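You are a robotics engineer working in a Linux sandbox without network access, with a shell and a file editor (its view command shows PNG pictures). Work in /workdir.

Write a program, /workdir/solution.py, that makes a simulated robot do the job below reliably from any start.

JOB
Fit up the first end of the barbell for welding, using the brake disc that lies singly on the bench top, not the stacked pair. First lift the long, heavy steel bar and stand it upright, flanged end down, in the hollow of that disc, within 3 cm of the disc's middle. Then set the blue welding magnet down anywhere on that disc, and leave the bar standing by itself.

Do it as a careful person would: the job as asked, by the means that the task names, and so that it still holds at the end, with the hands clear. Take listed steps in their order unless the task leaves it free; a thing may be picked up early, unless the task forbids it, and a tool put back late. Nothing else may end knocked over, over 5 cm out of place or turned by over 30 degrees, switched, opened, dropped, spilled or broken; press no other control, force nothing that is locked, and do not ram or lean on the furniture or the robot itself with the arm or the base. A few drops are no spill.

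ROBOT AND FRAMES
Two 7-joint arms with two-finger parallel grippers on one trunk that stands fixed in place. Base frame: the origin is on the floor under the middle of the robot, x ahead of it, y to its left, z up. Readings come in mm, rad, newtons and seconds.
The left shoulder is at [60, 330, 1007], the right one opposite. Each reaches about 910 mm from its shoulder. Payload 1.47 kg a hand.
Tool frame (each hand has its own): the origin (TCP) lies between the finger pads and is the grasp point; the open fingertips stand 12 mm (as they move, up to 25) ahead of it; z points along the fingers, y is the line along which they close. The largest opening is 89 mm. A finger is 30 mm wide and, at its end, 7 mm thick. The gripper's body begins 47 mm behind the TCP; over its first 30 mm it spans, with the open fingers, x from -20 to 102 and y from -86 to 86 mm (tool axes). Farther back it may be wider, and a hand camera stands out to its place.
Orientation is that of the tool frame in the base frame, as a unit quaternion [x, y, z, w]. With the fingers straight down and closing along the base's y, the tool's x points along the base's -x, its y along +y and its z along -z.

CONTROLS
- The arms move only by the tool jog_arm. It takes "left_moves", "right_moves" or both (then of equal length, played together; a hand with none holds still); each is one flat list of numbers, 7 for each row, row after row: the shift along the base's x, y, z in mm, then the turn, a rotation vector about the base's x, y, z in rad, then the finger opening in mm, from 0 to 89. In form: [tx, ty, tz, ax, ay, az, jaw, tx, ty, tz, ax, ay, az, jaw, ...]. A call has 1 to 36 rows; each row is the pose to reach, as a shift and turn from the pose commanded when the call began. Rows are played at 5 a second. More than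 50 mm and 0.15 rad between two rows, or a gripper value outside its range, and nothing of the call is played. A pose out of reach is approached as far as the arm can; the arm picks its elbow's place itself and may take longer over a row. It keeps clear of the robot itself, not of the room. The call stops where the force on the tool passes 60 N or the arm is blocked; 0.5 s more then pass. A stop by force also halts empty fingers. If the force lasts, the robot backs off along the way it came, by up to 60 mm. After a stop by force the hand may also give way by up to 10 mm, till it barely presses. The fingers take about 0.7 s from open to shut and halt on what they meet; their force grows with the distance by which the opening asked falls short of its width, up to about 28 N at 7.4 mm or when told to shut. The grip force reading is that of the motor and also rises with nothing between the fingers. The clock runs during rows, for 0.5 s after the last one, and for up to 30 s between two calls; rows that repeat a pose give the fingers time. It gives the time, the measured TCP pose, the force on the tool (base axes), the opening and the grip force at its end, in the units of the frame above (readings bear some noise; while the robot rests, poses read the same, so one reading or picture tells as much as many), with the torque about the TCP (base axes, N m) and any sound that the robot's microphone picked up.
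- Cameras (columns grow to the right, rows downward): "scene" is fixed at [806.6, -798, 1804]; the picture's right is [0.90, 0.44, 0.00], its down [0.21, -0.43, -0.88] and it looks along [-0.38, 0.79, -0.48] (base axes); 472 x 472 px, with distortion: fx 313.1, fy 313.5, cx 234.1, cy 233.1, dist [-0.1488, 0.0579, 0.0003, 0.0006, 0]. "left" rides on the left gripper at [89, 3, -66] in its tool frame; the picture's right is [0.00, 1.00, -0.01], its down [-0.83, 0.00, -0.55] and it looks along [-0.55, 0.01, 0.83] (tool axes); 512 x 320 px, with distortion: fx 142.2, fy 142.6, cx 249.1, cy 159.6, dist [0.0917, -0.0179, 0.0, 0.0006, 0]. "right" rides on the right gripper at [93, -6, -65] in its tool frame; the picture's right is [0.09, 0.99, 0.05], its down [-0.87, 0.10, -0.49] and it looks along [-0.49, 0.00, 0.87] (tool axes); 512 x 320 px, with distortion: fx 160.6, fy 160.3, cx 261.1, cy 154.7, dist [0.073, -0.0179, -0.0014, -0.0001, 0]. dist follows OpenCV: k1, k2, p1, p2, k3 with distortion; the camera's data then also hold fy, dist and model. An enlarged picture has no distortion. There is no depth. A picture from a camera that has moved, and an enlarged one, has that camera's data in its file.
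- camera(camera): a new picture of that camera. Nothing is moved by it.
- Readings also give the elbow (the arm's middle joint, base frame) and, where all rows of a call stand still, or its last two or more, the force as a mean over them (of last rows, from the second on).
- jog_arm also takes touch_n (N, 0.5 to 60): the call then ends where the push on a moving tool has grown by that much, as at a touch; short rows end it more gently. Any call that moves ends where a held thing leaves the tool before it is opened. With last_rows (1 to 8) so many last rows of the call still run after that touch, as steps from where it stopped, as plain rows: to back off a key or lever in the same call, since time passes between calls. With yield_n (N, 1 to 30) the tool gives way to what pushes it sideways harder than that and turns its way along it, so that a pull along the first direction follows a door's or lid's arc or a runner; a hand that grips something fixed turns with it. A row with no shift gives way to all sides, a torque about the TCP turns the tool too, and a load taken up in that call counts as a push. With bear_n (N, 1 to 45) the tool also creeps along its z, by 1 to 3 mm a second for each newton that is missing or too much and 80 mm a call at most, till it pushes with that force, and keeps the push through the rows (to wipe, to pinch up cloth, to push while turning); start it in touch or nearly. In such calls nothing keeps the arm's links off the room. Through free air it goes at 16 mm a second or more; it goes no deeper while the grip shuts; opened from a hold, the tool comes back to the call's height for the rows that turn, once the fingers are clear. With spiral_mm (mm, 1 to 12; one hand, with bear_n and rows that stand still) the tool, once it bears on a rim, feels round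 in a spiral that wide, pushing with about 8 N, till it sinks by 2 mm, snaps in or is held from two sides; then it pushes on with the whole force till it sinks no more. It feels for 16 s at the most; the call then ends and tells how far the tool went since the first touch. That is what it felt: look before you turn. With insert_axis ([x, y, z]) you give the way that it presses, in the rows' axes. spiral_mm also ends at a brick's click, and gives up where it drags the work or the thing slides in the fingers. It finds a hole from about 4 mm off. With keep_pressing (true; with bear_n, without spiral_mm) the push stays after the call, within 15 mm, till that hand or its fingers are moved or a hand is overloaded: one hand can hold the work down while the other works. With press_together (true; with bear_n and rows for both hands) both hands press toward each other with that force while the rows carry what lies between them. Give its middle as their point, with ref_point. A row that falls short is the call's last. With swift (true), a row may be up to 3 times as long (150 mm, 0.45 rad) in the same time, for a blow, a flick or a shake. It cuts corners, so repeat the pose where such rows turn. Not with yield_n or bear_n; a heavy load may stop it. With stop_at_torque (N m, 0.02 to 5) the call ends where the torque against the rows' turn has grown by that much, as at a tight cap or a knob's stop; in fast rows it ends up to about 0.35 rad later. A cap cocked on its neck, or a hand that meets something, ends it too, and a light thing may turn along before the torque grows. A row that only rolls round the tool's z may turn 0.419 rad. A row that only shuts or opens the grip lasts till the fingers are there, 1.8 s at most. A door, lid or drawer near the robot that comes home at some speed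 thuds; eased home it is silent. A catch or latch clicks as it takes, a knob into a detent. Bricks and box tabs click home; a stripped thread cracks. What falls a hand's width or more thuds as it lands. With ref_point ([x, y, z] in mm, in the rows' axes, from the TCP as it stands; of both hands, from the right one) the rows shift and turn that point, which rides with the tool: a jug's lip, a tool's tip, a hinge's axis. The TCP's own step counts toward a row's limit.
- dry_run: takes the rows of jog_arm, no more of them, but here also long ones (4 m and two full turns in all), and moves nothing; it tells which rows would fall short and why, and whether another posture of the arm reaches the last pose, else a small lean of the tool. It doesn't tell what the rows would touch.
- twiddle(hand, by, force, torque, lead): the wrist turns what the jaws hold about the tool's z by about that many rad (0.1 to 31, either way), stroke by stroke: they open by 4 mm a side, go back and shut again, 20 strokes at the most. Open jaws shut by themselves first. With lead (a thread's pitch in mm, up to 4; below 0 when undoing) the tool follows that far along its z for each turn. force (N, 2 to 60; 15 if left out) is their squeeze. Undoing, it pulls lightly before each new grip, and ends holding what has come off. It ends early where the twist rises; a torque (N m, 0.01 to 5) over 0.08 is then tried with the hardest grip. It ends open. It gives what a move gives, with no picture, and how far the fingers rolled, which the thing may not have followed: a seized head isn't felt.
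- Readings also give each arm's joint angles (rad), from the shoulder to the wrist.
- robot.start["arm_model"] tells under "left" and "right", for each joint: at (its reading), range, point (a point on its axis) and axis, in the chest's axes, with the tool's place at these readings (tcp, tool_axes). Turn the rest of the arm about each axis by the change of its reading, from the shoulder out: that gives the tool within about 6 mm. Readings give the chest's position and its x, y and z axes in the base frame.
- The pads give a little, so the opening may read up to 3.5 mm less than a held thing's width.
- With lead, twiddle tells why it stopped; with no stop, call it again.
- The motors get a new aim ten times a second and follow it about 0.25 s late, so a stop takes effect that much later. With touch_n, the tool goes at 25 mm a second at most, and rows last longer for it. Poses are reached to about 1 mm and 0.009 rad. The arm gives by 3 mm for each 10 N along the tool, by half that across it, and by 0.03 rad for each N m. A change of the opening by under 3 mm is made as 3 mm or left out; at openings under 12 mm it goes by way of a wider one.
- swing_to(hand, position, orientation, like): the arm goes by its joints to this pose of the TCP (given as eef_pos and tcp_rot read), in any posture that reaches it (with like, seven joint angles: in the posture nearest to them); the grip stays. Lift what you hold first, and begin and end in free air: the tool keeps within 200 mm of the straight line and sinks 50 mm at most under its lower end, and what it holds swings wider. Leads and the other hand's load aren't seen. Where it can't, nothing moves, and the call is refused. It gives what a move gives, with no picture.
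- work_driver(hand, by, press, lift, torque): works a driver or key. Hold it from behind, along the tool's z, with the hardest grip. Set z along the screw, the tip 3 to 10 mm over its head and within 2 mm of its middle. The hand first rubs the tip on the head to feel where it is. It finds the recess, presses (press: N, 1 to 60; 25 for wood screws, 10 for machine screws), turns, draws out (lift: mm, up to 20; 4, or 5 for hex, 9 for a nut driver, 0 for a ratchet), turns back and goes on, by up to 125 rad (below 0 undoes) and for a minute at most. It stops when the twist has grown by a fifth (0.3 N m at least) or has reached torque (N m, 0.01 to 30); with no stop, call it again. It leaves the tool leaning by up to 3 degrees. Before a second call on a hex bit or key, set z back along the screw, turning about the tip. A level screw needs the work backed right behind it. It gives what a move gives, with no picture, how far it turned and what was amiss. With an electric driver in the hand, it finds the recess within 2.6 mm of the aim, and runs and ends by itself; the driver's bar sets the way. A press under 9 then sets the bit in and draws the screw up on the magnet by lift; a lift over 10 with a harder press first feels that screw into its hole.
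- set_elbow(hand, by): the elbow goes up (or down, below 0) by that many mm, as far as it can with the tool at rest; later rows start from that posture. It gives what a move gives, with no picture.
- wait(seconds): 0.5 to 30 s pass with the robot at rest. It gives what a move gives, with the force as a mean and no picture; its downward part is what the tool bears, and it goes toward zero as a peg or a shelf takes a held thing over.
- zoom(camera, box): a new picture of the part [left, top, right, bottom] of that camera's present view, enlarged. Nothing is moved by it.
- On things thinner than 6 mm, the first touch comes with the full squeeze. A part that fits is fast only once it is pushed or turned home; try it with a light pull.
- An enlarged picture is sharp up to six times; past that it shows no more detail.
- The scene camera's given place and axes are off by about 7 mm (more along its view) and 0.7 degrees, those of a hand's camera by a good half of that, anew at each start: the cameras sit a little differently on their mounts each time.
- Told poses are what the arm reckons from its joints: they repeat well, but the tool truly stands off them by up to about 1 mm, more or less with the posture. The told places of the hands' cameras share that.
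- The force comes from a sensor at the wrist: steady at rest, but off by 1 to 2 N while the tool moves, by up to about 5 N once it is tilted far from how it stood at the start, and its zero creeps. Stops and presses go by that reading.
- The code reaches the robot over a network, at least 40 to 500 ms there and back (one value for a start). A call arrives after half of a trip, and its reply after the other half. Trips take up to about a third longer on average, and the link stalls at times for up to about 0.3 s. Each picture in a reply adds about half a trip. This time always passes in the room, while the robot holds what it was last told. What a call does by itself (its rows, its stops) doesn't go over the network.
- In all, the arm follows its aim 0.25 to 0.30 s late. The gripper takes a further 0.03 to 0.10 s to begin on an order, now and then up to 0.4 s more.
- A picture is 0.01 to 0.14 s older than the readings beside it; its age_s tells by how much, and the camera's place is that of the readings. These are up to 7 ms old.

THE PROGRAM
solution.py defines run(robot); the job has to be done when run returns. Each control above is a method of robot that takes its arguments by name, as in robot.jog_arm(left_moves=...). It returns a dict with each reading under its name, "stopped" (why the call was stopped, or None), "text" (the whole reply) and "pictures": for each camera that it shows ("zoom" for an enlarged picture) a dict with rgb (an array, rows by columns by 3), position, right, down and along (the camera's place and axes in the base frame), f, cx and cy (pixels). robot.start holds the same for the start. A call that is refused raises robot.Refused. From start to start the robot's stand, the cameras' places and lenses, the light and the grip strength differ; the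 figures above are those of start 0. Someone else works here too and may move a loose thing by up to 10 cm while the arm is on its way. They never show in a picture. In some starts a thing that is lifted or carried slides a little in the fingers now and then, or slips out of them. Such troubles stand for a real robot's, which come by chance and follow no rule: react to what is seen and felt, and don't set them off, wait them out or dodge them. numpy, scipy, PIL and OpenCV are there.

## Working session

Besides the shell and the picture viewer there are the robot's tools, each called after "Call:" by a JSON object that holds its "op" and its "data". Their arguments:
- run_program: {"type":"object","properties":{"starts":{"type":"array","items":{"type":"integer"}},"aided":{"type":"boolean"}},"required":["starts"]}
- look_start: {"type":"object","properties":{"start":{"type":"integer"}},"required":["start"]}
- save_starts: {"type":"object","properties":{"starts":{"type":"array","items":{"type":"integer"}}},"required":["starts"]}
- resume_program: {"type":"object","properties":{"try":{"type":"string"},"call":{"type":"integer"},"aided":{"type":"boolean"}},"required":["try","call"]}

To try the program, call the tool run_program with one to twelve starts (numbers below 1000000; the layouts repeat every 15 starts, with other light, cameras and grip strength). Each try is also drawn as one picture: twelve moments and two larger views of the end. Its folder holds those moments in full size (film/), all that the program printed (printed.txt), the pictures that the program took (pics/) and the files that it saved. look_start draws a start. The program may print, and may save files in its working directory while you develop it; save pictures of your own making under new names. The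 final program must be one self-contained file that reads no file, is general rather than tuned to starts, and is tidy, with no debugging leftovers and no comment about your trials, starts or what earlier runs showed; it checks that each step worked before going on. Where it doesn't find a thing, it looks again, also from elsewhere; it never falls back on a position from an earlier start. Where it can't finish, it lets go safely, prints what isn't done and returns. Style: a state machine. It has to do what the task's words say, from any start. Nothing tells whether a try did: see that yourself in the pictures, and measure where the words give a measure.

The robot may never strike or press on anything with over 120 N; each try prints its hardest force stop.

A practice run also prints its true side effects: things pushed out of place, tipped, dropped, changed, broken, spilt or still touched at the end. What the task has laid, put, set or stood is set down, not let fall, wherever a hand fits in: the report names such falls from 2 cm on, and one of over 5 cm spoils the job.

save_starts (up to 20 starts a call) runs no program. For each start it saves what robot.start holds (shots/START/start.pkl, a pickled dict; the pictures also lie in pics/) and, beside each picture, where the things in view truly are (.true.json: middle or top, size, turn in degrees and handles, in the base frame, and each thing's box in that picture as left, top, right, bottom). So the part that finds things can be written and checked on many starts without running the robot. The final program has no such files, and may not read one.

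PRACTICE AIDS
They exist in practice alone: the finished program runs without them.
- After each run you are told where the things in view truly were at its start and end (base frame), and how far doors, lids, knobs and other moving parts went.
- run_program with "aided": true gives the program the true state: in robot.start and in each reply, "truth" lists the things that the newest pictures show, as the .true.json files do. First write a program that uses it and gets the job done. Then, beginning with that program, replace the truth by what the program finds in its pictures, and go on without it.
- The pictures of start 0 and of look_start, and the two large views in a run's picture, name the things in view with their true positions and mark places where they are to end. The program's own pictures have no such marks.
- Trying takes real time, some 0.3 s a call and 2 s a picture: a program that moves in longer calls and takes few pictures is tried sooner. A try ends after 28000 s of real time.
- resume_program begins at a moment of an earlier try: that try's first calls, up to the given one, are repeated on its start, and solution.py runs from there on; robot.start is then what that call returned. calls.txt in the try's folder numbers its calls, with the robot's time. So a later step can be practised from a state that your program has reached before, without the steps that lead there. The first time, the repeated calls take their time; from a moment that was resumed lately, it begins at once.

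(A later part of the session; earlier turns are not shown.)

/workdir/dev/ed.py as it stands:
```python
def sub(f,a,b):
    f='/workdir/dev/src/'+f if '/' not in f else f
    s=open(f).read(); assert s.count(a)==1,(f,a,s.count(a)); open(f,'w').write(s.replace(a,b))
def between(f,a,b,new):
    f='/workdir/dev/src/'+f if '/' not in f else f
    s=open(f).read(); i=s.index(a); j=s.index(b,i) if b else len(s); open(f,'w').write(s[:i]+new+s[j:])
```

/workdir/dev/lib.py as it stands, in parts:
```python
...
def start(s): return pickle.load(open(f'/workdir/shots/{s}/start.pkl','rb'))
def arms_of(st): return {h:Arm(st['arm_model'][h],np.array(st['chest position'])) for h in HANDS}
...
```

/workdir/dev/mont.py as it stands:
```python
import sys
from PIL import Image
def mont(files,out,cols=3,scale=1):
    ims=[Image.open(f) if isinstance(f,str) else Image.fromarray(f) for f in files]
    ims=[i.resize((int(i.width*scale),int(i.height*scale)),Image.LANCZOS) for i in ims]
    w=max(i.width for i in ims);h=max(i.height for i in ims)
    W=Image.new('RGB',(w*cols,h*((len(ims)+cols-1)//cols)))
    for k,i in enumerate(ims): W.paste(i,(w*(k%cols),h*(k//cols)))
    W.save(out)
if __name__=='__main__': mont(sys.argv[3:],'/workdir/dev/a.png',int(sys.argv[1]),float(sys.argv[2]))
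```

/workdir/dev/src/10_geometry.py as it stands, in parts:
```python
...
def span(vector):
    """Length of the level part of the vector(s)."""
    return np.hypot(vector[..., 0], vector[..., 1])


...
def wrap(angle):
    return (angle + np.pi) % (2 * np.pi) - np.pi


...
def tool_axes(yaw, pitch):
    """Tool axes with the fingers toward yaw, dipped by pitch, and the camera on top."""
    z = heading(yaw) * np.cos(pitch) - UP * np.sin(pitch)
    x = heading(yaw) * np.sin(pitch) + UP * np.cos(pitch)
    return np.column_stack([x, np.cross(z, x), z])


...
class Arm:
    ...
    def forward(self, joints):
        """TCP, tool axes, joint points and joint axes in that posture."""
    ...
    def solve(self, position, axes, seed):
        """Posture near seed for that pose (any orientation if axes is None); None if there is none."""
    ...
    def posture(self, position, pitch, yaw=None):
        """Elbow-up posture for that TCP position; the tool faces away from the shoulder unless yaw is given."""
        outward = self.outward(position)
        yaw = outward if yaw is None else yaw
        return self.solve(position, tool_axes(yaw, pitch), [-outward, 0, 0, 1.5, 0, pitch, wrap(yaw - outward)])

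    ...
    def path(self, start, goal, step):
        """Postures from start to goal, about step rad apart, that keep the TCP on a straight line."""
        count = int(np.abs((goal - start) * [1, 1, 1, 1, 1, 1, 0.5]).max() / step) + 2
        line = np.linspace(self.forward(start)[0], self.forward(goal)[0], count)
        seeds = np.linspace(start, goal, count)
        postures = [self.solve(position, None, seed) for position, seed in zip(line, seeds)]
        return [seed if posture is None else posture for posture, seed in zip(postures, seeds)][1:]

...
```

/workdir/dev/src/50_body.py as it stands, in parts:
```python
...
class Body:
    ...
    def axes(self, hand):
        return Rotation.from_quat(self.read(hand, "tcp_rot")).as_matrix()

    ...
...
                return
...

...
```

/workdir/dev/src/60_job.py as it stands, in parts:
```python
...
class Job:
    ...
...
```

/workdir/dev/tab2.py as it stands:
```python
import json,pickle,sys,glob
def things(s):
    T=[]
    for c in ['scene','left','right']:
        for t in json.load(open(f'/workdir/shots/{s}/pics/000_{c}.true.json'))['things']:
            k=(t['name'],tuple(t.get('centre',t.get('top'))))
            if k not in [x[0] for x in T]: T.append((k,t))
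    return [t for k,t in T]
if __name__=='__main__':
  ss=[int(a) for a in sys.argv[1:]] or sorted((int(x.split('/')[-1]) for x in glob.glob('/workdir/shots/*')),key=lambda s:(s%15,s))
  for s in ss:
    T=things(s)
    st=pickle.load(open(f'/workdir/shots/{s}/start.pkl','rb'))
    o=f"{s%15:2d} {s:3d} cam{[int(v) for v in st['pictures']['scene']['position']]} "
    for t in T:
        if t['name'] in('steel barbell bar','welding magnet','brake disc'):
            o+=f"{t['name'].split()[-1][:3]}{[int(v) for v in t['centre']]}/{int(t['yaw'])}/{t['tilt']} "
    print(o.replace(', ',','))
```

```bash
        return self.jog({hand: np.append(shift, np.zeros(3)) for hand in hands}, **options)

    def grip(self, hands, opening, pause=0):
        self.jaws.update(dict.fromkeys(hands, opening))
        self.shift(hands, np.zeros(3), pause=pause)

    def room(self, hand, joints):
        """Least gap between the arm in that posture and the bar or the other arm."""
        balls, others = self.arms[hand].balls(joints), self.arms[other(hand)].balls(self.joints(other(hand)))
        gaps = (np.linalg.norm(balls[:, None, :3] - others[:, :3], axis=-1) - others[:, 3]).min(axis=1)
        bar = self.world.bar
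        if bar:
            gaps = np.minimum(gaps, span(balls[:, :3] - bar.axis_at(balls[:, 2])) - bar.radius)
        return (gaps - balls[:, 3]).min()

    def drawn_in(self, hand, outward, pitch=0.45):
        """Posture with the hand high up and close to its shoulder."""
        arm = self.arms[hand]
        return arm.posture(arm.around(outward, 200 + 60 * np.cos(pitch), arm.shoulder[2] + 450 - 70 * pitch), pitch)

    def route(self, hand, goal):
        """Postures by way of which the arm gets to goal with room to spare; None if there are none."""
        arm, start = self.arms[hand], self.joints(hand)
        needed = min(40, self.room(hand, start) - 5, self.room(hand, goal) - 5)
        here, there = arm.outward(self.position(hand)), arm.outward(arm.forward(goal)[0])
        for detour in ([], [(there, 0.45)], [(here, 0.45)], [(here, 0.45), (there, 0.45)],
                       [(here, DOWNWARD), (there, DOWNWARD)]):
            stops = [start, *(self.drawn_in(hand, *stop) for stop in detour), goal]
            legs = list(zip(stops, stops[1:]))
            if all(self.room(hand, joints) > needed for leg in legs for joints in arm.path(*leg, 0.1)):
                return [joints for leg in legs for joints in arm.path(*leg, 0.55)]
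        return None

    def swing(self, hand, *goals):
        """Take the arm to the first of these postures that it can get to."""
        for goal in goals:
            route = goal is not None and self.room(hand, goal) > 15 and self.route(hand, goal)
            if route and all(self._hop(hand, joints) for joints in route):
                return
        raise Trouble(f"the {hand} arm finds no free way")

    def _hop(self, hand, joints):
        position, axes, _, _ = self.arms[hand].forward(joints)
        try:
            self.readings = self.robot.swing_to(hand=hand, position=position.tolist(), like=joints.tolist(),
                                                orientation=Rotation.from_matrix(axes).as_quat().tolist())
        except self.robot.Refused:
            return False
        return not self.readings["stopped"] and np.linalg.norm(self.position(hand) - position) < 15

    def park(self, hand):
        self.swing(hand, *(self.drawn_in(hand, outward) for outward in (0.0, 0.5, -0.5)))

    def watch(self, hand, target):
        """Bring a hand's camera to where it has a near, free view of target."""
        arm, z = self.arms[hand], max(self.world.bench + 300, self.arms[hand].shoulder[2] + 130)
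        distance, postures = span(target - arm.shoulder), []
        for radius in np.linspace(np.clip(distance - 200, 280, 720), 280, 6):
            dip = np.arctan2(z + 100 - target[2], distance - radius + 20)
            postures.append(arm.posture(arm.around(arm.outward(target), radius, z), max(dip - 0.62, -0.8)))
        self.swing(hand, *postures)
E
cat > dev/src/60_job.py <<'E'


# ------------------------------------------------------------------ the job

class State(enum.Enum):
    """Steps of the job; each is done by the method of Job that its value names."""

    SURVEY = "survey"
    PLAN_HOLDS = "plan_holds"
    REACH_BAR = "reach_bar"
    GRIP_BAR = "grip_bar"
    LIFT_BAR = "lift_bar"
    CARRY_BAR = "carry_bar"
    LOWER_BAR = "lower_bar"
    PLUMB_BAR = "plumb_bar"
    RELEASE_BAR = "release_bar"
    FIND_MAGNET = "find_magnet"
    REACH_MAGNET = "reach_magnet"
    GRIP_MAGNET = "grip_magnet"
    PLACE_MAGNET = "place_magnet"
    INSPECT = "inspect"
    DONE = None


Hold = collections.namedtuple("Hold", "z pitch")


class Job:
    VISITS = 7          # to one state, before the job is given up
    STAND_OFF = 160     # distance from the bar at which a hand begins and ends its straight approach
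    CLEARANCE = 40      # of the carried bar's foot above the disc's rim
    PLUMB = 0.009       # lean in rad up to which the bar may be let go
    CENTRED = 16        # distance from the disc's middle up to which the flange lies flat in the hollow
    TOLERANCE = 30      # the same, as the job allows it

    def __init__(self, robot):
        self.world = World()
        self.body = Body(robot, self.world)
        self.views = []         # those of the survey
        self.holds = {}         # where each hand takes the bar, the upper hand first
        self.holding = []       # hands that are shut on the bar
        self.weight = 0.0       # of the bar
        self.picker = None      # hand that is down at the magnet
        self.pick_height = 0.0  # of its TCP when it shut
        self.undone = ["stand the bar in the disc", "set the magnet on the disc"]

    def run(self):
        state, visits = State.SURVEY, collections.Counter()
        try:
            while state is not State.DONE:
                visits[state] += 1
                if visits[state] > self.VISITS:
                    raise Trouble(f"step {state.name} keeps failing")
                state = getattr(self, state.value)()
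        except (Trouble, self.body.robot.Refused) as trouble:
            print(f"Stopped, as {trouble}. Not done: {'; '.join(self.undone) or 'the last check'}.")
            self.let_go()

    def let_go(self):
        """Put down whatever is held."""
        try:
            if self.holding:
                self.lower_bar()
                self.plumb_bar()
                self.release_bar()
            if self.picker:
                self._put_magnet_down(0)
        except (Trouble, self.body.robot.Refused) as trouble:
            print(f"The hands stay where they are, as {trouble}.")

    # -- looking round

    def survey(self):
        body, world = self.body, self.world
        if not self.views:
            self.views = [body.view(*entry) for entry in body.readings["pictures"].items()]
            body.jog({hand: body.toward(hand, arm.around(arm.outward(body.position(hand)), 200, arm.shoulder[2] + 340))
                      for hand, arm in body.arms.items()})
            self.views += body.look(*HANDS)
            world.find_all(self.views)
        for inward, pitch in ((0.25, 0.45), (-0.45, 0.45), (0.6, 0.2), (0.0, 0.9)):
            for hand, side in zip(HANDS, (-1, 1)):
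                body.swing(hand, body.drawn_in(hand, side * inward, pitch), body.drawn_in(hand, 0.0, 0.9))
            views = body.look(*HANDS, "scene")
            self.views += views
            for name in ("bar", "disc", "magnet"):
                if getattr(world, name):
                    world.track(name, views)
            missing = world.find_all(self.views[-9:])
            if not missing:
                return State.PLAN_HOLDS
        raise Trouble(f"the {' and the '.join(missing)} cannot be found")

    # -- the bar

    @property
    def upper(self):
        return next(iter(self.holds))

    def _lift(self):
        return self.world.disc.place[2] - self.world.bench + self.CLEARANCE

    def _off_centre(self):
        """From the bar's foot to the disc's middle."""
        return at_height(self.world.disc.place - self.world.bar.axis_at(self.world.bench), 0)

    def plan_holds(self):
        """Choose where to take the bar: with both hands, unless one cannot reach."""
        body, world = self.body, self.world
        pitches = (0.0, -0.25, -0.5)
        tops = {hand: [min(arm.ceiling(thing.place, pitch) for thing in (world.bar, world.disc)) - self._lift()
                       for pitch in pitches] for hand, arm in body.arms.items()}
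        lower, upper = sorted(HANDS, key=lambda hand: max(tops[hand]))
        high = min(max(tops[upper]), world.bench + 600)
        low = min(tops[lower][0], high - 210, world.bench + 340)
        whole = world.measure_bar(self.views)
        if low > world.bench + 200:
            heights = {upper: high, lower: low}
        else:
            if not whole:
                body.watch(lower, world.bar.axis_at(world.bench + 1000))
                self.views += body.look(lower)
                world.measure_bar(self.views)
            balance = world.bench + world.bar_length / 2
            heights = {upper: min(max(tops[upper]), balance + 30)}
            if heights[upper] < balance - 120:
                raise Trouble("the bar or the disc is out of reach")
            print(f"The {lower} hand cannot reach; the {upper} hand bears the bar alone, whatever its rated payload.")
        self.holds = {hand: Hold(z, pitches[np.argmax(np.array(tops[hand]) >= z)]) for hand, z in heights.items()}

        body.watch(lower, world.disc.place)
        views = body.look(lower, "scene")
        moved = [world.track(name, views) or 0 for name in ("disc", "bar")]
        world.track("magnet", views)
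        return State.PLAN_HOLDS if max(moved) > 20 else State.REACH_BAR

    def _hold_pose(self, hand, gap):
        """Pose of the hand that far short of its hold on the bar."""
        point = self.world.bar.axis_at(self.holds[hand].z)
        outward = self.body.arms[hand].outward(point)
        return point - gap * heading(outward), tool_axes(outward, self.holds[hand].pitch)

    def _back_off(self, hands, distance):
        body = self.body
        body.jog({hand: body.toward(hand, body.position(hand) - distance * heading(bearing(body.axes(hand)[:, 2])))
                  for hand in hands}, step=15)

    def reach_bar(self):
        body, world = self.body, self.world
        hands = [hand for hand in self.holds if hand not in self.holding]
        for hand in hands:
            body.swing(hand, body.arms[hand].posture(self._hold_pose(hand, self.STAND_OFF)[0], self.holds[hand].pitch))
        gaps = (self.STAND_OFF, 95, 45, 0)
        for gap, closer in zip(gaps, gaps[1:]):
            views = body.look(*HANDS)
            moved = world.track("bar", views)
            if moved is None:
                moved = world.track("bar", views + body.look("scene"))
            if not self.holding and (moved is None or moved > 15):
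                self._back_off(hands, self.STAND_OFF - gap)
                if moved is None:
                    return State.SURVEY
                return State.PLAN_HOLDS
            if not body.jog({hand: body.toward(hand, *self._hold_pose(hand, closer)) for hand in hands}, step=12):
                self._back_off(hands, self.STAND_OFF - gap)
                return State.REACH_BAR
        return State.GRIP_BAR

    def grip_bar(self):
        body, width = self.body, 2 * self.world.bar.radius
        hands = [hand for hand in self.holds if hand not in self.holding]
        body.tare(hands)
        body.grip(hands, width + 12)
        body.grip(hands, 0)
        if any(abs(body.width(hand) - width) > 6 for hand in hands):
            body.grip(hands, OPEN)
            self._back_off(hands, self.STAND_OFF)
            return State.REACH_BAR
        self.holding = list(self.holds)
        return State.LIFT_BAR

    def _hangs(self):
        """Whether the hands bear the whole bar."""
        load = self.body.load(*self.holding)
        self.weight = max(self.weight, load)
        return load > max(8, 0.7 * self.weight)

    def lift_bar(self):
        body, world, upper = self.body, self.world, self.upper
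        slid = body.position(upper)[2] - self.holds[upper].z
        if slid > 15:
            body.grip([upper], body.width(upper) + (8 if len(self.holding) > 1 else -1))
            body.shift([upper], -slid * UP, step=4)
            body.grip([upper], 0)
        on_disc = span(self._off_centre()) < world.disc.radius
        lift = self.CLEARANCE if on_disc else self._lift()
        world.bar_raised = self._lift()
        lifted = body.shift(self.holding, 12 * UP, step=3) and body.shift(self.holding, (lift - 12) * UP, step=8, pause=3)
        return State.CARRY_BAR if self._hangs() and lifted else State.LOWER_BAR

    def _carry_moves(self, shift):
        """Moves that shift the bar, turn it along with the arms and even out their loads."""
        body, hands = self.body, self.holding
        point = body.position(self.upper)
        yaw = np.mean([wrap(body.arms[hand].outward(point + shift) - body.arms[hand].outward(point)) for hand in hands])
        share = body.load(*hands) / len(hands)
        return {hand: np.append(shift + 0.12 * (share - body.load(hand)) * UP, yaw * UP) for hand in hands}

    def _take_aim(self):
        """Look at the disc again; a bar that hangs from one hand is also set plumb."""
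        body, world, upper = self.body, self.world, self.upper
        alone = len(self.holding) == 1
        views = body.look(*HANDS, "scene") if alone else body.look("scene")
        world.track("disc", views)
        if alone and world.gauge_bar(views, body.position(upper), Bar.HELD):
            body.jog({upper: np.append(np.zeros(3), np.cross(world.bar.lean, UP))}, step=1, pause=3)

    def carry_bar(self):
        body, world, upper = self.body, self.world, self.upper
        stride = 20 if len(self.holding) == 1 else 60
        for short in (60, 0):
            self._take_aim()
            way = at_height(world.disc.place - body.position(upper), 0)
            if not body.reaches({hand: [move] for hand, move in self._carry_moves(way).items()}):
                return State.LOWER_BAR
            way *= max(0, 1 - short / (span(way) + 1e-9))
            count = int(span(way) / stride) + 1
            for _ in range(count):
                torque = body.torque(upper)
                free = body.jog(self._carry_moves(way / count), step=5, pause=3, touch_n=6)
                if not self._hangs():
                    return State.LOWER_BAR
                if not free or len(self.holding) == 1 and span(body.torque(upper) + torque) > 1.2:
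                    body.jog(self._carry_moves(-30 * heading(bearing(way))), step=5, pause=3)
                    return State.LOWER_BAR
        return State.LOWER_BAR

    def lower_bar(self):
        """Set the foot down on whatever is under it."""
        body, hands = self.body, self.holding
        for _ in range(12):
            load = body.load(*hands)
            above = body.position(self.upper)[2] - self.holds[self.upper].z
            if load < 5:
                self.world.bar_raised = 0.0
                return State.PLUMB_BAR
            if above < -80:
                break
            if not self._hangs():
                body.shift(hands, -(0.3 + 0.15 * load / len(hands)) * UP, step=1)
            elif above > 25:
                body.shift(hands, (18 - above) * UP, step=4, touch_n=5)
            else:
                body.shift(hands, -30 * UP, step=1.5, touch_n=5)
            body.rest()
        raise Trouble("the bar finds no footing")

    def plumb_bar(self):
        """With the upper hand alone on the bar, look at how it stands and bring its top over its foot."""
        body, world, upper = self.body, self.world, self.upper
        if len(self.holding) > 1:
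            body.grip([other(upper)], OPEN)
            self.holding = [upper]
            self._back_off([other(upper)], self.STAND_OFF)
        world.replace("bar", world.bar.renewed([*body.position(upper), 0, 0, 0], Bar.HELD))
        body.watch(other(upper), world.bar.axis_at(world.bench + 60))
        for attempt in range(6):
            views = body.look(*HANDS, "scene")
            if attempt == 0:
                world.track("disc", views)
            if not world.gauge_bar(views, body.position(upper), Bar.HELD):
                body.watch(other(upper), world.bar.axis_at(world.bench + 130 + 70 * attempt))
            elif span(world.bar.lean) > self.PLUMB:
                height = body.position(upper)[2] - world.bench
                body.jog({upper: np.append(-height * world.bar.lean, np.cross(world.bar.lean, UP))}, step=2, pause=3)
                self.lower_bar()
            elif span(self._off_centre()) < self.CENTRED:
                return State.RELEASE_BAR
            else:
                return State.REACH_BAR if len(self.holds) > 1 else State.LIFT_BAR
        raise Trouble("the bar cannot be set plumb")

    def release_bar(self):
        body, world, upper = self.body, self.world, self.upper
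        width = body.width(upper)
        for opening in (width + 5, width + 14, OPEN):
            body.grip([upper], opening, pause=5)
        seen = world.gauge_bar(body.look(*HANDS, "scene"), body.position(upper), Bar.LEANING)
        if not seen or span(world.bar.lean) > 3 * self.PLUMB:
            body.grip([upper], 0)
            if body.width(upper) > width / 2:
                return State.PLUMB_BAR
            self.holding = []
            raise Trouble("the bar did not stay standing")
        self.holding = []
        self._back_off([upper], self.STAND_OFF)
        body.park(upper)
        self.undone = self.undone[-1:]
        return State.FIND_MAGNET

    # -- the magnet

    def _magnet_on_disc(self):
        magnet, disc = self.world.magnet, self.world.disc
        return span(magnet.place - disc.place) < disc.radius and abs(magnet.bottom - disc.place[2]) < 20

    def find_magnet(self):
        """Find the magnet again, wherever it has got to."""
        body, world = self.body, self.world
        views = body.look(*HANDS, "scene")
        found = world.track("magnet", views, reach=40) is not None or world.find_magnet(views)
        for hand in sorted(HANDS, key=lambda hand: span(world.magnet.place - body.arms[hand].shoulder)):
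            if not found:
                body.park(other(hand))
                body.watch(hand, world.magnet.place)
                views += body.look(*HANDS, "scene")
                found = world.find_magnet(views)
        if not found:
            raise Trouble("the magnet cannot be found")
        return State.INSPECT if self._magnet_on_disc() else State.REACH_MAGNET

    def _seat(self, side):
        """Middle of the disc's flat ring on that side."""
        disc = self.world.disc
        return disc.place + heading(side) * disc.radius * (1 + Disc.HOLLOW) / 2

    def _room_above(self, hand, point, yaw):
        """Room for the arm while its fingers come straight down on point."""
        postures = [self.body.arms[hand].posture(point + height * UP, DOWNWARD, yaw) for height in (15, 100)]
        return min(-np.inf if joints is None else self.body.room(hand, joints) for joints in postures)

    def _best_seat(self, hand, start, yaw):
        """Cost, side of the disc and tool yaw for setting down what the hand holds at start with that yaw."""
        choices = [(np.inf, None, None)]
        arm, nearest = self.body.arms[hand], bearing(start - self.world.disc.place)
        for side, askew in itertools.product(nearest + np.linspace(-1.2, 1.2, 9), (0, 0.4, -0.4)):
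            seat, twist = self._seat(side), wrap(side + askew - yaw)
            roll = wrap(yaw - arm.outward(start)) + twist + wrap(arm.outward(start) - arm.outward(seat))
            room = self._room_above(hand, seat, yaw + twist) if abs(roll) < 2.9 else 0
            if room > 15:
                choices.append((span(seat - start) + 60 * abs(twist) - 6 * min(room, 30), side, yaw + twist))
        return min(choices, key=lambda choice: choice[0])

    def _pick_pose(self, yaw, height):
        """Pose above the magnet that closes from its back to its tip, turned as little as may be from yaw."""
        magnet = self.world.magnet
        yaw += wrap(2 * (magnet.state[3] + np.pi / 2 - yaw)) / 2
        return at_height(magnet.place, magnet.bottom + height), tool_axes(yaw, DOWNWARD)

    def reach_magnet(self):
        body, world = self.body, self.world
        for hand in HANDS:
            body.park(hand)
        place, tip = world.magnet.place, world.magnet.state[3]
        choices = [(self._best_seat(hand, place, yaw)[0], hand, yaw)
                   for hand in HANDS for yaw in (tip + np.pi / 2, tip - np.pi / 2) if self._room_above(hand, place, yaw) > 15]
        cost, hand, yaw = min(choices, default=(np.inf, None, None))
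        if cost == np.inf:
            raise Trouble("neither hand can take the magnet to the disc")
        body.swing(hand, *(body.arms[hand].posture(place + height * UP, DOWNWARD, yaw) for height in (220, 160, 100)))
        self.picker = hand
        for height in (110, 50, 32):
            views = body.look(hand)
            moved = world.track("magnet", views)
            if moved is None or moved > 20:
                self._leave_magnet()
                return State.FIND_MAGNET
            if not body.jog({hand: body.toward(hand, *self._pick_pose(yaw, height))}, step=10, touch_n=6):
                self._leave_magnet()
                return State.FIND_MAGNET
        return State.GRIP_MAGNET

    def _leave_magnet(self):
        body, hand = self.body, self.picker
        body.grip([hand], OPEN)
        body.jog({hand: body.toward(hand, at_height(body.position(hand), self.world.bench + 150))}, step=12)
        away = heading(bearing(body.position(hand) - self.world.bar.place))
        body.shift([hand], 70 * away + 50 * UP)
        self.picker = None

    def _holds_magnet(self):
        return abs(self.body.width(self.picker) - self.world.magnet.state[4]) < 9

    def grip_magnet(self):
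        """Touch the bench beside the magnet, rise by what the fingers lengthen as they shut, and shut them."""
        body, hand = self.body, self.picker
        touched = not body.shift([hand], -36 * UP, step=2, touch_n=4)
        if touched and body.position(hand)[2] < self.world.magnet.bottom + 22:
            body.shift([hand], 10 * UP, step=5)
            self.pick_height = body.position(hand)[2]
            body.tare([hand])
            body.grip([hand], 0, pause=1)
            body.shift([hand], 10 * UP, step=3, pause=3)
            if self._holds_magnet():
                return State.PLACE_MAGNET
        self._leave_magnet()
        return State.FIND_MAGNET

    def place_magnet(self):
        body, world, hand = self.body, self.world, self.picker
        world.track("disc", body.look(hand, "scene"))
        start, yaw = body.position(hand), bearing(body.axes(hand)[:, 0])
        cost, side, new_yaw = self._best_seat(hand, start, yaw)
        if cost == np.inf:
            raise Trouble("there is no room for the hand beside the bar")
        rise = world.disc.place[2] - world.magnet.bottom
        over = at_height(self._seat(side), self.pick_height + rise + 14)
        carried = (body.jog({hand: body.toward(hand, at_height(start, over[2]))}, step=10) and self._holds_magnet()
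                   and body.jog({hand: body.toward(hand, over, tool_axes(new_yaw, DOWNWARD))}, step=12)
                   and self._holds_magnet())
        self._put_magnet_down(6 if carried else 0)
        if carried:
            top, tip = world.magnet.place[2] + rise, world.magnet.state[3] + new_yaw - yaw
            world.replace("magnet", world.magnet.renewed([*at_height(over, top), tip, 0], [20, 20, 5, 0.5, 0]))
        return State.FIND_MAGNET

    def _put_magnet_down(self, free):
        """Lower the magnet, the first mm of it freely, till it touches; let go and lift the hand."""
        if self._holds_magnet():
            self.body.shift([self.picker], -free * UP, step=3, touch_n=3)
            self.body.shift([self.picker], -90 * UP, step=1.5, touch_n=3)
        self._leave_magnet()

    # -- the result

    def inspect(self):
        body, world = self.body, self.world
        self.undone = []
        for hand in HANDS:
            body.park(hand)
        views = body.look(*HANDS, "scene")
        world.track("disc", views)
        standing = world.track("bar", views) is not None and span(world.bar.lean) < 3 * self.PLUMB
        if not standing or span(self._off_centre()) > self.TOLERANCE:
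            self.undone = ["leave the bar standing in the disc"]
            raise Trouble("the bar is no longer seen in its place")
        print(f"Done: the bar stands {span(self._off_centre()):.0f} mm from the disc's middle, the magnet lies on the disc.")
        return State.DONE


def run(robot):
    Job(robot).run()
E
cat > dev/devlog.py <<'E'


# ---- development logging (not part of the final program)
import pickle as _pk, time as _tm
np.set_printoptions(precision=1,suppress=True,linewidth=200)
class _Spy:
    def __init__(s,r):
        s.r=r; s.start=r.start; s.Refused=r.Refused; s.f=open('log.txt','w'); s.T={}; s.was={}; s.n=0; s.k=0; s.last=r.start; s.state='start'; s.note(r.start); s.job=None
        _pk.dump(r.start,open('start.pkl','wb'))
    def log(s,*a): print(*a,file=s.f,flush=True)
    def note(s,o):
        for t in o.get('truth',[]):
            if t['name']=='brake disc' and 'rusty disc hub' in s.T and np.hypot(*(np.array(t['centre'])-s.T['rusty disc hub']['top'])[:2])>120: s.T['disc2']=t; continue
            s.T[t['name']]=t
        now={}
        for k,n in(('bar','steel barbell bar'),('mag','welding magnet'),('disc','brake disc'),('disc2','disc2')):
            if n in s.T: t=s.T[n]; now[k]=(*t['centre'],t['foot_top_z'][0],t['yaw'] if k!='bar' else 0,t['tilt'])
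        d={k:v for k,v in now.items() if v!=s.was.get(k)}; s.was=now
        return ' '.join(k+'('+' '.join(f'{x:.0f}' for x in v)+')' for k,v in d.items())
    def __getattr__(s,name):
        def call(**k):
            s.k+=1
            try: o=getattr(s.r,name)(**k)
            except s.Refused as e: s.log(s.k,name,'REFUSED',e); raise
            tr=s.note(o); f=lambda v,n=1:' '.join(f'{x:.{n}f}' for x in v)
            if name in('camera','zoom'):
                s.n+=1; c=k['camera']
                _pk.dump(dict(pic=list(o['pictures'].values())[0],cam=c,T=dict(s.T),last={a:b for a,b in s.last.items() if a!='pictures'}),open(f'p{s.n:03d}_{s.state}_{c}.pkl','wb'))
                if tr: s.log(s.k,'pic',tr)
                return o
            extra=' '.join(x for x in o['text'].split('\n') if not x.startswith(('left_','right_','time','chest','left joints','right joints'))).replace('the force on the tool changed by as much as was asked','TOUCH')[:150]
            if name=='dry_run': s.log(s.k,'dry',extra); return o
            s.last=o; hs=[h for h in HANDS if h+'_moves' in k or k.get('hand')==h] or (s.job.holding or ([s.job.picker] if s.job.picker else list(s.job.holds)))
            line=f"{s.k} {name[:5]} {o['time']:.0f}s"
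            for h in hs:
                t=s.job.body.tares.get(h,(0,0))
                line+=f" |{h[0]} {f(o[h+'_eef_pos'],0)}"
                if name=='swing_to': line+=' q '+f(o[h+'_joint angles'])
                else: line+=f" F {f(np.array(o[h+'_ft_force'])-t[0])} T {f(np.array(o[h+'_torque'])-t[1],2)} w{o[h+'_width']}"
            s.log(line,tr,extra); return o
        return call
def run(robot):
    spy=_Spy(robot); job=Job(spy); spy.job=job; w=job.world; seq=[]
    def wrapstate(n):
        m=getattr(job,n)
        def g():
            spy.state=n; seq.append(n); spy.log('==',n,'pic',spy.n); r=m()
            if n=='plan_holds': spy.log(job.holds,'len',w.bar_length,'bench',w.bench)
            return r
        setattr(job,n,g)
    for st in State:
        if st.value: wrapstate(st.value)
    def wrapw(n):
        m=getattr(w,n)
        def g(*a,**k):
            t=_tm.time(); r=m(*a,**k); names=[a[0]] if n=='track' else ['bar'] if n=='gauge_bar' else ['magnet'] if n=='find_magnet' else ['bar','disc','magnet']
            V=a[1] if n=='track' else a[0]; o=''
            for x in names:
                th=getattr(w,x)
                if th: o+=f" {x}[{''.join(q.view.camera[0] for q in th.sightings if q.view in V)}/{len(th.sightings)}] "+' '.join(f'{v:.1f}' for v in th.state*([1,1,1,57.3,1] if x=='magnet' else [1,1,1,1,57.3,57.3]))
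            spy.log('   ',n,f'p{spy.n}',round(float(r),1) if isinstance(r,float) else r,o,f'c{w.cost:.0f} {_tm.time()-t:.0f}s'); return r
        setattr(w,n,g)
    for n in('track','gauge_bar','find_all','find_magnet'): wrapw(n)
    try: job.run()
    finally: print(' '.join(''.join(p[:2] for p in n.split('_')) for n in seq))
E
cat > dev/build.sh <<'E'
#!/bin/bash
cd /workdir; cat dev/src/*.py > solution.py; [ "$1" = final ] || cat dev/devlog.py >> solution.py; python -c "import ast;ast.parse(open('/workdir/solution.py').read())"; wc -l solution.py
E
bash dev/build.sh
cat > dev/t_plan.py <<'E'
import sys; sys.path.insert(0,'/workdir/dev')
from lib import *
np.set_printoptions(precision=2)
class Fake:
    class Refused(Exception): pass
    def __init__(s,st): s.start=st; s.r=dict(st); s.n=0
    def swing_to(s,hand,position,like,orientation):
        s.r[hand+'_eef_pos']=position; s.r[hand+'_tcp_rot']=orientation; s.r[hand+'_joint angles']=like; s.n+=1; s.m=min(s.m,s.b.room(hand,np.array(like))); return s.r
for s in map(int,sys.argv[1:]):
    st=start(s); T=truth(s); r=Fake(st); j=Job(r); w=j.world; b=j.body; r.b=b; r.m=999; b.readings=r.r
    w.magnet=w.gauge=Magnet(T['magnet'],Magnet.UNKNOWN); w.disc=Disc([*T['disc'],0,0],Disc.UNKNOWN); w.bar=Bar([*T['bar'][:2],1300,15,0,0],Bar.UNKNOWN); w.bar_length=T['bar'][3]-T['bar'][2]
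    w.measure_bar=lambda v:False; w.track=lambda *a,**k:0; b.look=lambda *c:[]
    def put(h,p,R):
        q=b.arms[h].solve(p,R,b.joints(h)); assert q is not None,(h,p); r.swing_to(h,p,q,Rotation.from_matrix(R).as_quat()); r.m=999
    def rep(t): print('  ',t,r.n,round(r.m),b.joints('left'),b.joints('right')); r.n=0; r.m=999
    t=time.time(); print(s)
    for h,a in b.arms.items(): put(h,a.around(a.outward(b.position(h)),200,1347),b.axes(h))
    for h,sd in zip(HANDS,(-1,1)): b.swing(h,b.drawn_in(h,sd*.25))
    rep('ready'); j.plan_holds(); print('  ',{h:(round(x.z-w.bench),x.pitch) for h,x in j.holds.items()}); rep('watch')
    for h in j.holds: b.swing(h,b.arms[h].posture(j._hold_pose(h,160)[0],j.holds[h].pitch))
    rep('standoff'); w.bar.state[:2]=w.disc.state[:2]
    for h in j.holds: put(h,*j._hold_pose(h,0 if h==j.upper else 160))
    b.watch(other(j.upper),w.bar.axis_at(w.bench+60)); rep('watch'); put(j.upper,*j._hold_pose(j.upper,160)); b.park(j.upper); rep('park')
    b.jog=lambda *a,**k:True
    j.reach_magnet(); rep('mag '+j.picker); yaw=bearing(b.axes(j.picker)[:,0]); c=j._best_seat(j.picker,w.magnet.place,yaw); print('  ',round(yaw,2),np.array(c),j._room_above(j.picker,j._seat(c[1]),c[2]),time.time()-t)
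E
python dev/t_plan.py 0 1 5 7 26 12 14
```

```text
1379 solution.py
0
   ready 8 203 [ 0.25 -1.06 -0.    1.98  0.    1.09 -0.  ] [-0.05 -1.06  0.04  1.98  0.29  1.13 -0.22]
   {'left': (600, 0.0), 'right': (340, 0.0)}
   watch 3 282 [ 0.25 -1.06 -0.    1.98  0.    1.09 -0.  ] [ 0.51 -0.65  0.16  2.7   0.63 -0.09 -0.5 ]
   standoff 4 134 [ 0.2  -1.   -0.    2.31  0.    0.26 -0.  ] [ 0.78 -0.03  0.07  2.4  -0.   -0.79  0.  ]
   watch 4 152 [ 0.29  0.03  0.23  1.55 -0.04 -0.01  0.03] [ 0.55 -0.64  0.13  2.71  0.63 -0.14 -0.51]
   park 3 257 [ 0.   -1.06 -0.    1.98  0.    1.09 -0.  ] [ 0.55 -0.64  0.13  2.71  0.63 -0.14 -0.51]
   mag right 7 115 [ 0.   -1.06 -0.    1.98  0.    1.09 -0.  ] [ 0.01  0.07  0.21  1.64 -0.01  1.44 -0.66]
   0.89 [138.49  -1.61  -1.21] 23.377680808973594 0.6323413848876953
1
   ready 8 117 [ 0.25 -1.05  0.    1.98 -0.    1.09  0.  ] [-0.05 -1.06  0.04  1.98  0.29  1.13 -0.22]
   {'left': (600, 0.0), 'right': (340, 0.0)}
   watch 2 296 [ 0.25 -1.05  0.    1.98 -0.    1.09  0.  ] [ 0.32 -1.03  0.37  2.69  0.94  0.35 -0.69]
   standoff 4 127 [ 0.02 -1.15  0.    2.18 -0.    0.54  0.  ] [ 0.82 -0.02  0.18  2.23 -0.   -0.64  0.01]
   watch 4 151 [ 0.43 -0.34  0.11  1.79  0.16  0.12 -0.12] [ 0.35 -1.02  0.36  2.7   0.96  0.31 -0.7 ]
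   park 3 195 [ 0.   -1.05  0.    1.98 -0.    1.09  0.  ] [ 0.35 -1.02  0.36  2.7   0.96  0.31 -0.7 ]
   mag left 7 61 [ 1.01  0.66  0.    0.63 -0.    1.85 -1.41] [-0.   -1.06 -0.    1.98 -0.    1.09 -0.  ]
   -2.43 [-10.96  -2.08  -2.48] 35.47643879443302 0.5106275081634521
5
   ready 8 258 [ 0.25 -1.06 -0.    1.98  0.    1.09 -0.  ] [-0.05 -1.06  0.04  1.97  0.29  1.13 -0.22]
   {'right': (469, -0.25), 'left': (259, 0.0)}
   watch 2 83 [ 0.64 -0.48 -0.    2.27  0.    0.17 -0.  ] [-0.05 -1.06  0.04  1.97  0.29  1.13 -0.22]Traceback (most recent call last):
  File "/workdir/dev/t_plan.py", line 20, in <module>
    for h in j.holds: b.swing(h,b.arms[h].posture(j._hold_pose(h,160)[0],j.holds[h].pitch))
                      ~~~~~~~^^^^^^^^^^^^^^^^^^^^^^^^^^^^^^^^^^^^^^^^^^^^^^^^^^^^^^^^^^^^^^
  File "/workdir/dev/src/50_body.py", line 127, in swing
    raise Trouble(f"the {hand} arm finds no free way")
lib.Trouble: the right arm finds no free way
```

```bash
cd /workdir; python - <<'E'
import sys; sys.path.insert(0,'dev')
from lib import *
np.set_printoptions(precision=2)
for s in (0,7,9,13):
  for h,a in arms_of(start(s)).items():
    t,R,P,X=a.forward(np.zeros(7)); print(s,h,t,R[:,0],R[:,2],P[3]-P[2],X[:,2][::2],X[:,1][1::2],a.wrist,a.stretch, a.limits[:,0])
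E
```

```text
0 left [ -40.75  329.87 1889.49] [-1. -0. -0.] [-0.  0.  1.] [52.49  0.02 -0.03] [-1. -1. -1. -1.] [1. 1. 1.] [ -75.96   -0.05 -246.84] 628.8788439357907 [-3.05 -2.02 -3.05 -0.05 -3.05 -1.66 -3.05]
0 right [ -40.8  -330.08 1889.32] [-1.  0. -0.] [-0. -0.  1.] [52.54 -0.03 -0.02] [1. 1. 1. 1.] [1. 1. 1.] [ -75.99    0.04 -246.76] 628.7978537451875 [-3.05 -2.02 -3.05 -0.05 -3.05 -1.66 -3.05]
7 left [ -41.06  329.84 1889.21] [-1. -0.  0.] [0. 0. 1.] [52.54 -0.04 -0.02] [-1. -1. -1. -1.] [1. 1. 1.] [ -76.05   -0.03 -246.87] 628.8499671424345 [-3.05 -2.02 -3.05 -0.05 -3.05 -1.66 -3.05]
7 right [ -41.09 -330.16 1888.97] [-1. -0.  0.] [0. 0. 1.] [52.45 -0.06  0.04] [1. 1. 1. 1.] [1. 1. 1.] [ -76.06   -0.1  -246.72] 628.7667865107176 [-3.05 -2.02 -3.05 -0.05 -3.05 -1.66 -3.05]
9 left [ -40.91  330.01 1889.38] [-1. -0. -0.] [-0. -0.  1.] [52.47  0.02  0.01] [-1. -1. -1. -1.] [1. 1. 1.] [ -75.88   -0.04 -246.82] 628.8934042184706 [-3.05 -2.02 -3.05 -0.05 -3.05 -1.66 -3.05]
9 right [ -40.94 -329.92 1889.35] [-1.  0. -0.] [-0. -0.  1.] [52.45 -0.   -0.04] [1. 1. 1. 1.] [1. 1. 1.] [ -76.     -0.01 -246.82] 628.8538738681117 [-3.05 -2.02 -3.05 -0.05 -3.05 -1.66 -3.05]
13 left [ -41.    329.99 1889.06] [-1. -0.  0.] [ 0. -0.  1.] [52.51 -0.04  0.  ] [-1. -1. -1. -1.] [1. 1. 1.] [ -76.01    0.02 -246.77] 628.8121557881399 [-3.05 -2.02 -3.05 -0.05 -3.05 -1.66 -3.05]
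13 right [ -41.16 -330.06 1889.09] [-1.  0.  0.] [ 0. -0.  1.] [52.52 -0.   -0.01] [1. 1. 1. 1.] [1. 1. 1.] [ -76.1    -0.07 -246.84] 628.7960217910262 [-3.05 -2.02 -3.05 -0.05 -3.05 -1.66 -3.05]
```

```bash
cd /workdir; python - <<'E'
import sys; sys.path.insert(0,'dev')
from ed import *
sub('10_geometry.py',"""        return self.solve(position, tool_axes(yaw, pitch), [-outward, 0, 0, 1.5, 0, pitch, wrap(yaw - outward)])""",
"""        sense = np.sign(self.axes[0, 2])
        seed = [sense * outward, 0, 0, 1.5, 0, pitch, sense * wrap(outward - yaw)]
        return self.solve(position, tool_axes(yaw, pitch), seed)""")
sub('60_job.py',"""        for hand in hands:
            body.swing(hand, body.arms[hand].posture(self._hold""","""        for hand in reversed(hands):
            body.swing(hand, body.arms[hand].posture(self._hold""")
sub('60_job.py',"(self._best_seat(hand, place, yaw)[0], hand, yaw)","(self._best_seat(hand, place, yaw)[0] + span(place - body.arms[hand].shoulder) / 2, hand, yaw)")
sub('dev/t_plan.py',"for h in j.holds: b.swing","for h in list(j.holds)[::-1]: b.swing")
E
python dev/t_plan.py 0 5 26 12 14;  python dev/t_plan.py 1 2 3 4 6 7 8 9 10 13 | grep -v -e ready -e watch -e park -e standoff | cut -c1-130
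```

```text
0
   ready 8 203 [ 0.25 -1.06 -0.    1.98  0.    1.09 -0.  ] [ 0.25 -1.06 -0.    1.98 -0.    1.09  0.  ]
   {'left': (600, 0.0), 'right': (340, 0.0)}
   watch 3 282 [ 0.25 -1.06 -0.    1.98  0.    1.09 -0.  ] [ 0.53 -0.66 -0.    2.74  0.   -0.1  -0.  ]
   standoff 4 134 [ 0.2  -1.   -0.    2.31  0.    0.26 -0.  ] [ 0.85 -0.03 -0.    2.4  -0.   -0.79  0.  ]
   watch 4 153 [ 0.29  0.03  0.23  1.55 -0.04 -0.01  0.03] [ 0.53 -0.66 -0.    2.75  0.   -0.14 -0.  ]
   park 3 257 [ 0.   -1.06 -0.    1.98  0.    1.09 -0.  ] [ 0.53 -0.66 -0.    2.75  0.   -0.14 -0.  ]
   mag right 7 170 [ 0.   -1.06 -0.    1.98  0.    1.09 -0.  ] [ 0.22  0.07  0.    1.64 -0.    1.44  2.47]
   -2.25 [ 9.59 -1.91 -2.31] 23.333363393257585 0.36249494552612305
5
   ready 8 258 [ 0.25 -1.06 -0.    1.98  0.    1.09 -0.  ] [ 0.25 -1.06 -0.    1.98  0.    1.09 -0.  ]
   {'right': (469, -0.25), 'left': (259, 0.0)}
   watch 2 83 [ 0.64 -0.48 -0.    2.27  0.    0.17 -0.  ] [ 0.25 -1.06 -0.    1.98  0.    1.09 -0.  ]
   standoff 5 74 [ 0.31 -0.93 -0.    2.94  0.   -0.43 -0.  ] [ 0.76 -0.22 -0.    2.02 -0.   -0.48  0.  ]
   watch 4 83 [ 0.64 -0.48 -0.    2.28  0.    0.14 -0.  ] [ 0.6  -0.02 -0.22  1.8   0.01 -0.47 -0.01]
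   park 4 172 [ 0.64 -0.48 -0.    2.28  0.    0.14 -0.  ] [-0.   -1.06 -0.    1.98  0.    1.09 -0.  ]
   mag right 6 202 [-0.   -1.06 -0.    1.98  0.    1.09 -0.  ] [-0.04  0.06 -0.    1.29  0.    1.8   2.31]
   -2.36 [-10.5   -2.01  -2.41] 35.929254103406876 0.41571474075317383
26
   ready 8 158 [ 0.25 -1.06 -0.    1.98 -0.    1.09 -0.  ] [ 0.25 -1.06  0.    1.98 -0.    1.09  0.  ]
   {'left': (600, 0.0), 'right': (340, 0.0)}
   watch 3 286 [ 0.25 -1.06 -0.    1.98 -0.    1.09 -0.  ] [ 0.71 -0.61  0.    2.72 -0.   -0.14  0.  ]
   standoff 4 134 [-0.08 -1.16 -0.    2.37  0.    0.37 -0.  ] [ 1.    0.22  0.    2.09  0.   -0.74 -0.  ]
   watch 4 153 [ 0.38 -0.31  0.05  1.92  0.1  -0.04 -0.08] [ 0.71 -0.61  0.    2.73 -0.   -0.18  0.  ]
   park 3 200 [-0.   -1.06 -0.    1.98 -0.    1.09 -0.  ] [ 0.71 -0.61  0.    2.73 -0.   -0.18  0.  ]
   mag right 7 193 [-0.   -1.06 -0.    1.98 -0.    1.09 -0.  ] [ 0.46 -0.13 -0.    1.87 -0.    1.4   2.82]
   -2.36 [ 0.95 -2.01 -2.01] 32.78542842484693 0.34263014793395996
12
   ready 8 306 [ 0.25 -1.06  0.    1.98 -0.    1.09  0.  ] [ 0.25 -1.06  0.    1.98 -0.    1.09  0.  ]
The right hand cannot reach; the left hand bears the bar alone, whatever its rated payload.
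   {'left': (582, -0.5)}
   watch 8 113 [ 0.25 -1.06  0.    1.98 -0.    1.09  0.  ] [ 0.78 -0.   -0.    1.83 -0.    0.14  0.  ]
   standoff 3 133 [-0.38 -0.58 -0.    2.14 -0.   -0.49  0.  ] [ 0.78 -0.   -0.    1.83 -0.    0.14  0.  ]
   watch 2 67 [-0.3   0.13  0.46  1.47  0.07 -0.52 -0.15] [ 0.78 -0.01 -0.    1.84 -0.    0.11  0.  ]
   park 5 140 [ 0.   -1.06  0.    1.98 -0.    1.09  0.  ] [ 0.78 -0.01 -0.    1.84 -0.    0.11  0.  ]
   mag left 6 151 [ 0.55  0.52  0.    1.02  0.    1.61 -1.71] [ 0.   -1.06  0.    1.98 -0.    1.09  0.  ]
   -2.25 [-8.23 -1.91 -2.31] 37.497709441815914 1.1916999816894531
14
   ready 8 246 [ 0.25 -1.06  0.    1.98 -0.    1.09  0.  ] [ 0.25 -1.06  0.    1.98  0.    1.09  0.  ]
The right hand cannot reach; the left hand bears the bar alone, whatever its rated payload.
   {'left': (597, -0.25)}
   watch 8 15 [ 0.25 -1.06  0.    1.98 -0.    1.09  0.  ] [ 1.14 -0.32  0.    2.36 -0.   -0.49  0.  ]
   standoff 3 132 [-1.14 -0.89  0.    1.97  0.    0.24 -0.  ] [ 1.14 -0.32  0.    2.36 -0.   -0.49  0.  ]
   watch 3 90 [-0.67 -0.23  0.09  1.55  0.12 -0.01 -0.1 ] [ 1.14  0.21  0.    1.63  0.   -0.11  0.  ]
   park 3 73 [-0.5  -1.06  0.    1.98 -0.    1.09  0.  ] [ 1.14  0.21  0.    1.63  0.   -0.11  0.  ]
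   mag left 7 73 [-0.07  0.45  0.    0.83 -0.    1.86 -1.53] [ 0.   -1.06  0.    1.98  0.    1.09  0.  ]
   -1.47 [-9.22 -1.12 -1.52] 36.69321919903018 0.45142292976379395
1
   {'left': (600, 0.0), 'right': (340, 0.0)}
   mag right 6 201 [ 0.   -1.05  0.    1.98 -0.    1.09  0.  ] [ 0.43 -0.4   0.    1.97 -0.    1.57  2.85]
   -2.43 [ 6.47 -2.08 -2.08] 35.52976978430958 0.32001161575317383
2
   {'left': (600, 0.0), 'right': (340, 0.0)}
   mag right 6 169 [ 0.   -1.06 -0.    1.98  0.    1.09 -0.  ] [ 0.22 -0.37 -0.    1.95  0.    1.56  2.68]
   -2.46 [26.25 -2.12 -2.12] 23.323630072663363 0.2763333320617676
3
   {'left': (600, 0.0), 'right': (340, 0.0)}
   mag right 7 169 [ 0.   -1.06 -0.    1.98  0.    1.09 -0.  ] [ 0.4  -0.05  0.    1.67  0.    1.52  2.79]
   -2.39 [26.57 -2.05 -2.05] 23.326066410890235 0.4442579746246338
4
   {'left': (600, 0.0), 'right': (340, 0.0)}
   mag right 7 167 [-0.   -1.06 -0.    1.98 -0.    1.09 -0.  ] [ 0.42 -0.   -0.    1.72  0.    1.42  2.73]
   -2.3 [28.72 -1.97 -1.97] 22.550643028862993 0.381941556930542
6
   {'left': (600, 0.0), 'right': (340, 0.0)}
   mag right 7 193 [ 0.   -1.06  0.    1.98  0.    1.09 -0.  ] [ 0.4  -0.24  0.    1.91  0.    1.47  2.74]
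   -2.34 [ 0.1 -2.  -2. ] 33.16671265188015 0.30778980255126953
7
   {'left': (600, 0.0), 'right': (340, 0.0)}
   mag right 6 170 [-0.   -1.06 -0.    1.98 -0.    1.09 -0.  ] [ 0.43 -0.19  0.    2.13 -0.    1.21  2.77]
   -2.34 [24.53 -2.   -2.  ] 23.71764171162998 0.34422802925109863
8
   {'left': (600, 0.0), 'right': (340, 0.0)}
   mag right 7 177 [ 0.   -1.06  0.    1.98 -0.    1.09  0.  ] [ 0.35 -0.15 -0.    2.05  0.    1.24  2.67]
   -2.32 [15.69 -1.97 -1.97] 26.081894016810452 0.3821985721588135
9
   {'left': (600, 0.0), 'right': (340, 0.0)}
   mag left 6 60 [ 1.02  0.5   0.    1.01  0.    1.63 -1.44] [ 0.   -1.06  0.    1.98 -0.    1.09  0.  ]
   -2.46 [-3.57 -2.12 -2.52] 26.444374994945903 0.30214667320251465
10
   {'left': (600, 0.0), 'right': (340, 0.0)}
   mag right 6 171 [-0.   -1.06 -0.    1.98  0.    1.09 -0.  ] [ 0.17 -0.23 -0.    2.13 -0.    1.24  2.62]
   -2.44 [16.24 -2.4  -2.4 ] 23.322808074701967 0.3561074733734131
13
   {'left': (600, 0.0), 'right': (340, 0.0)}Traceback (most recent call last):
  File "/workdir/dev/t_plan.py", line 22, in <module>
    for h in j.holds: put(h,*j._hold_pose(h,0 if h==j.upper else 160))
                      ~~~^^^^^^^^^^^^^^^^^^^^^^^^^^^^^^^^^^^^^^^^^^^^^
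  File "/workdir/dev/t_plan.py", line 14, in put
    q=b.arms[h].solve(p,R,b.joints(h)); assert q is not None,(h,p); r.swing_to(h,p,q,Rotation.from_matrix(R).as_quat()); r.m=999
                                               ^^^^^^^^^^^^^
AssertionError: ('right', array([ 381.77, -105.54, 1112.17]))
```

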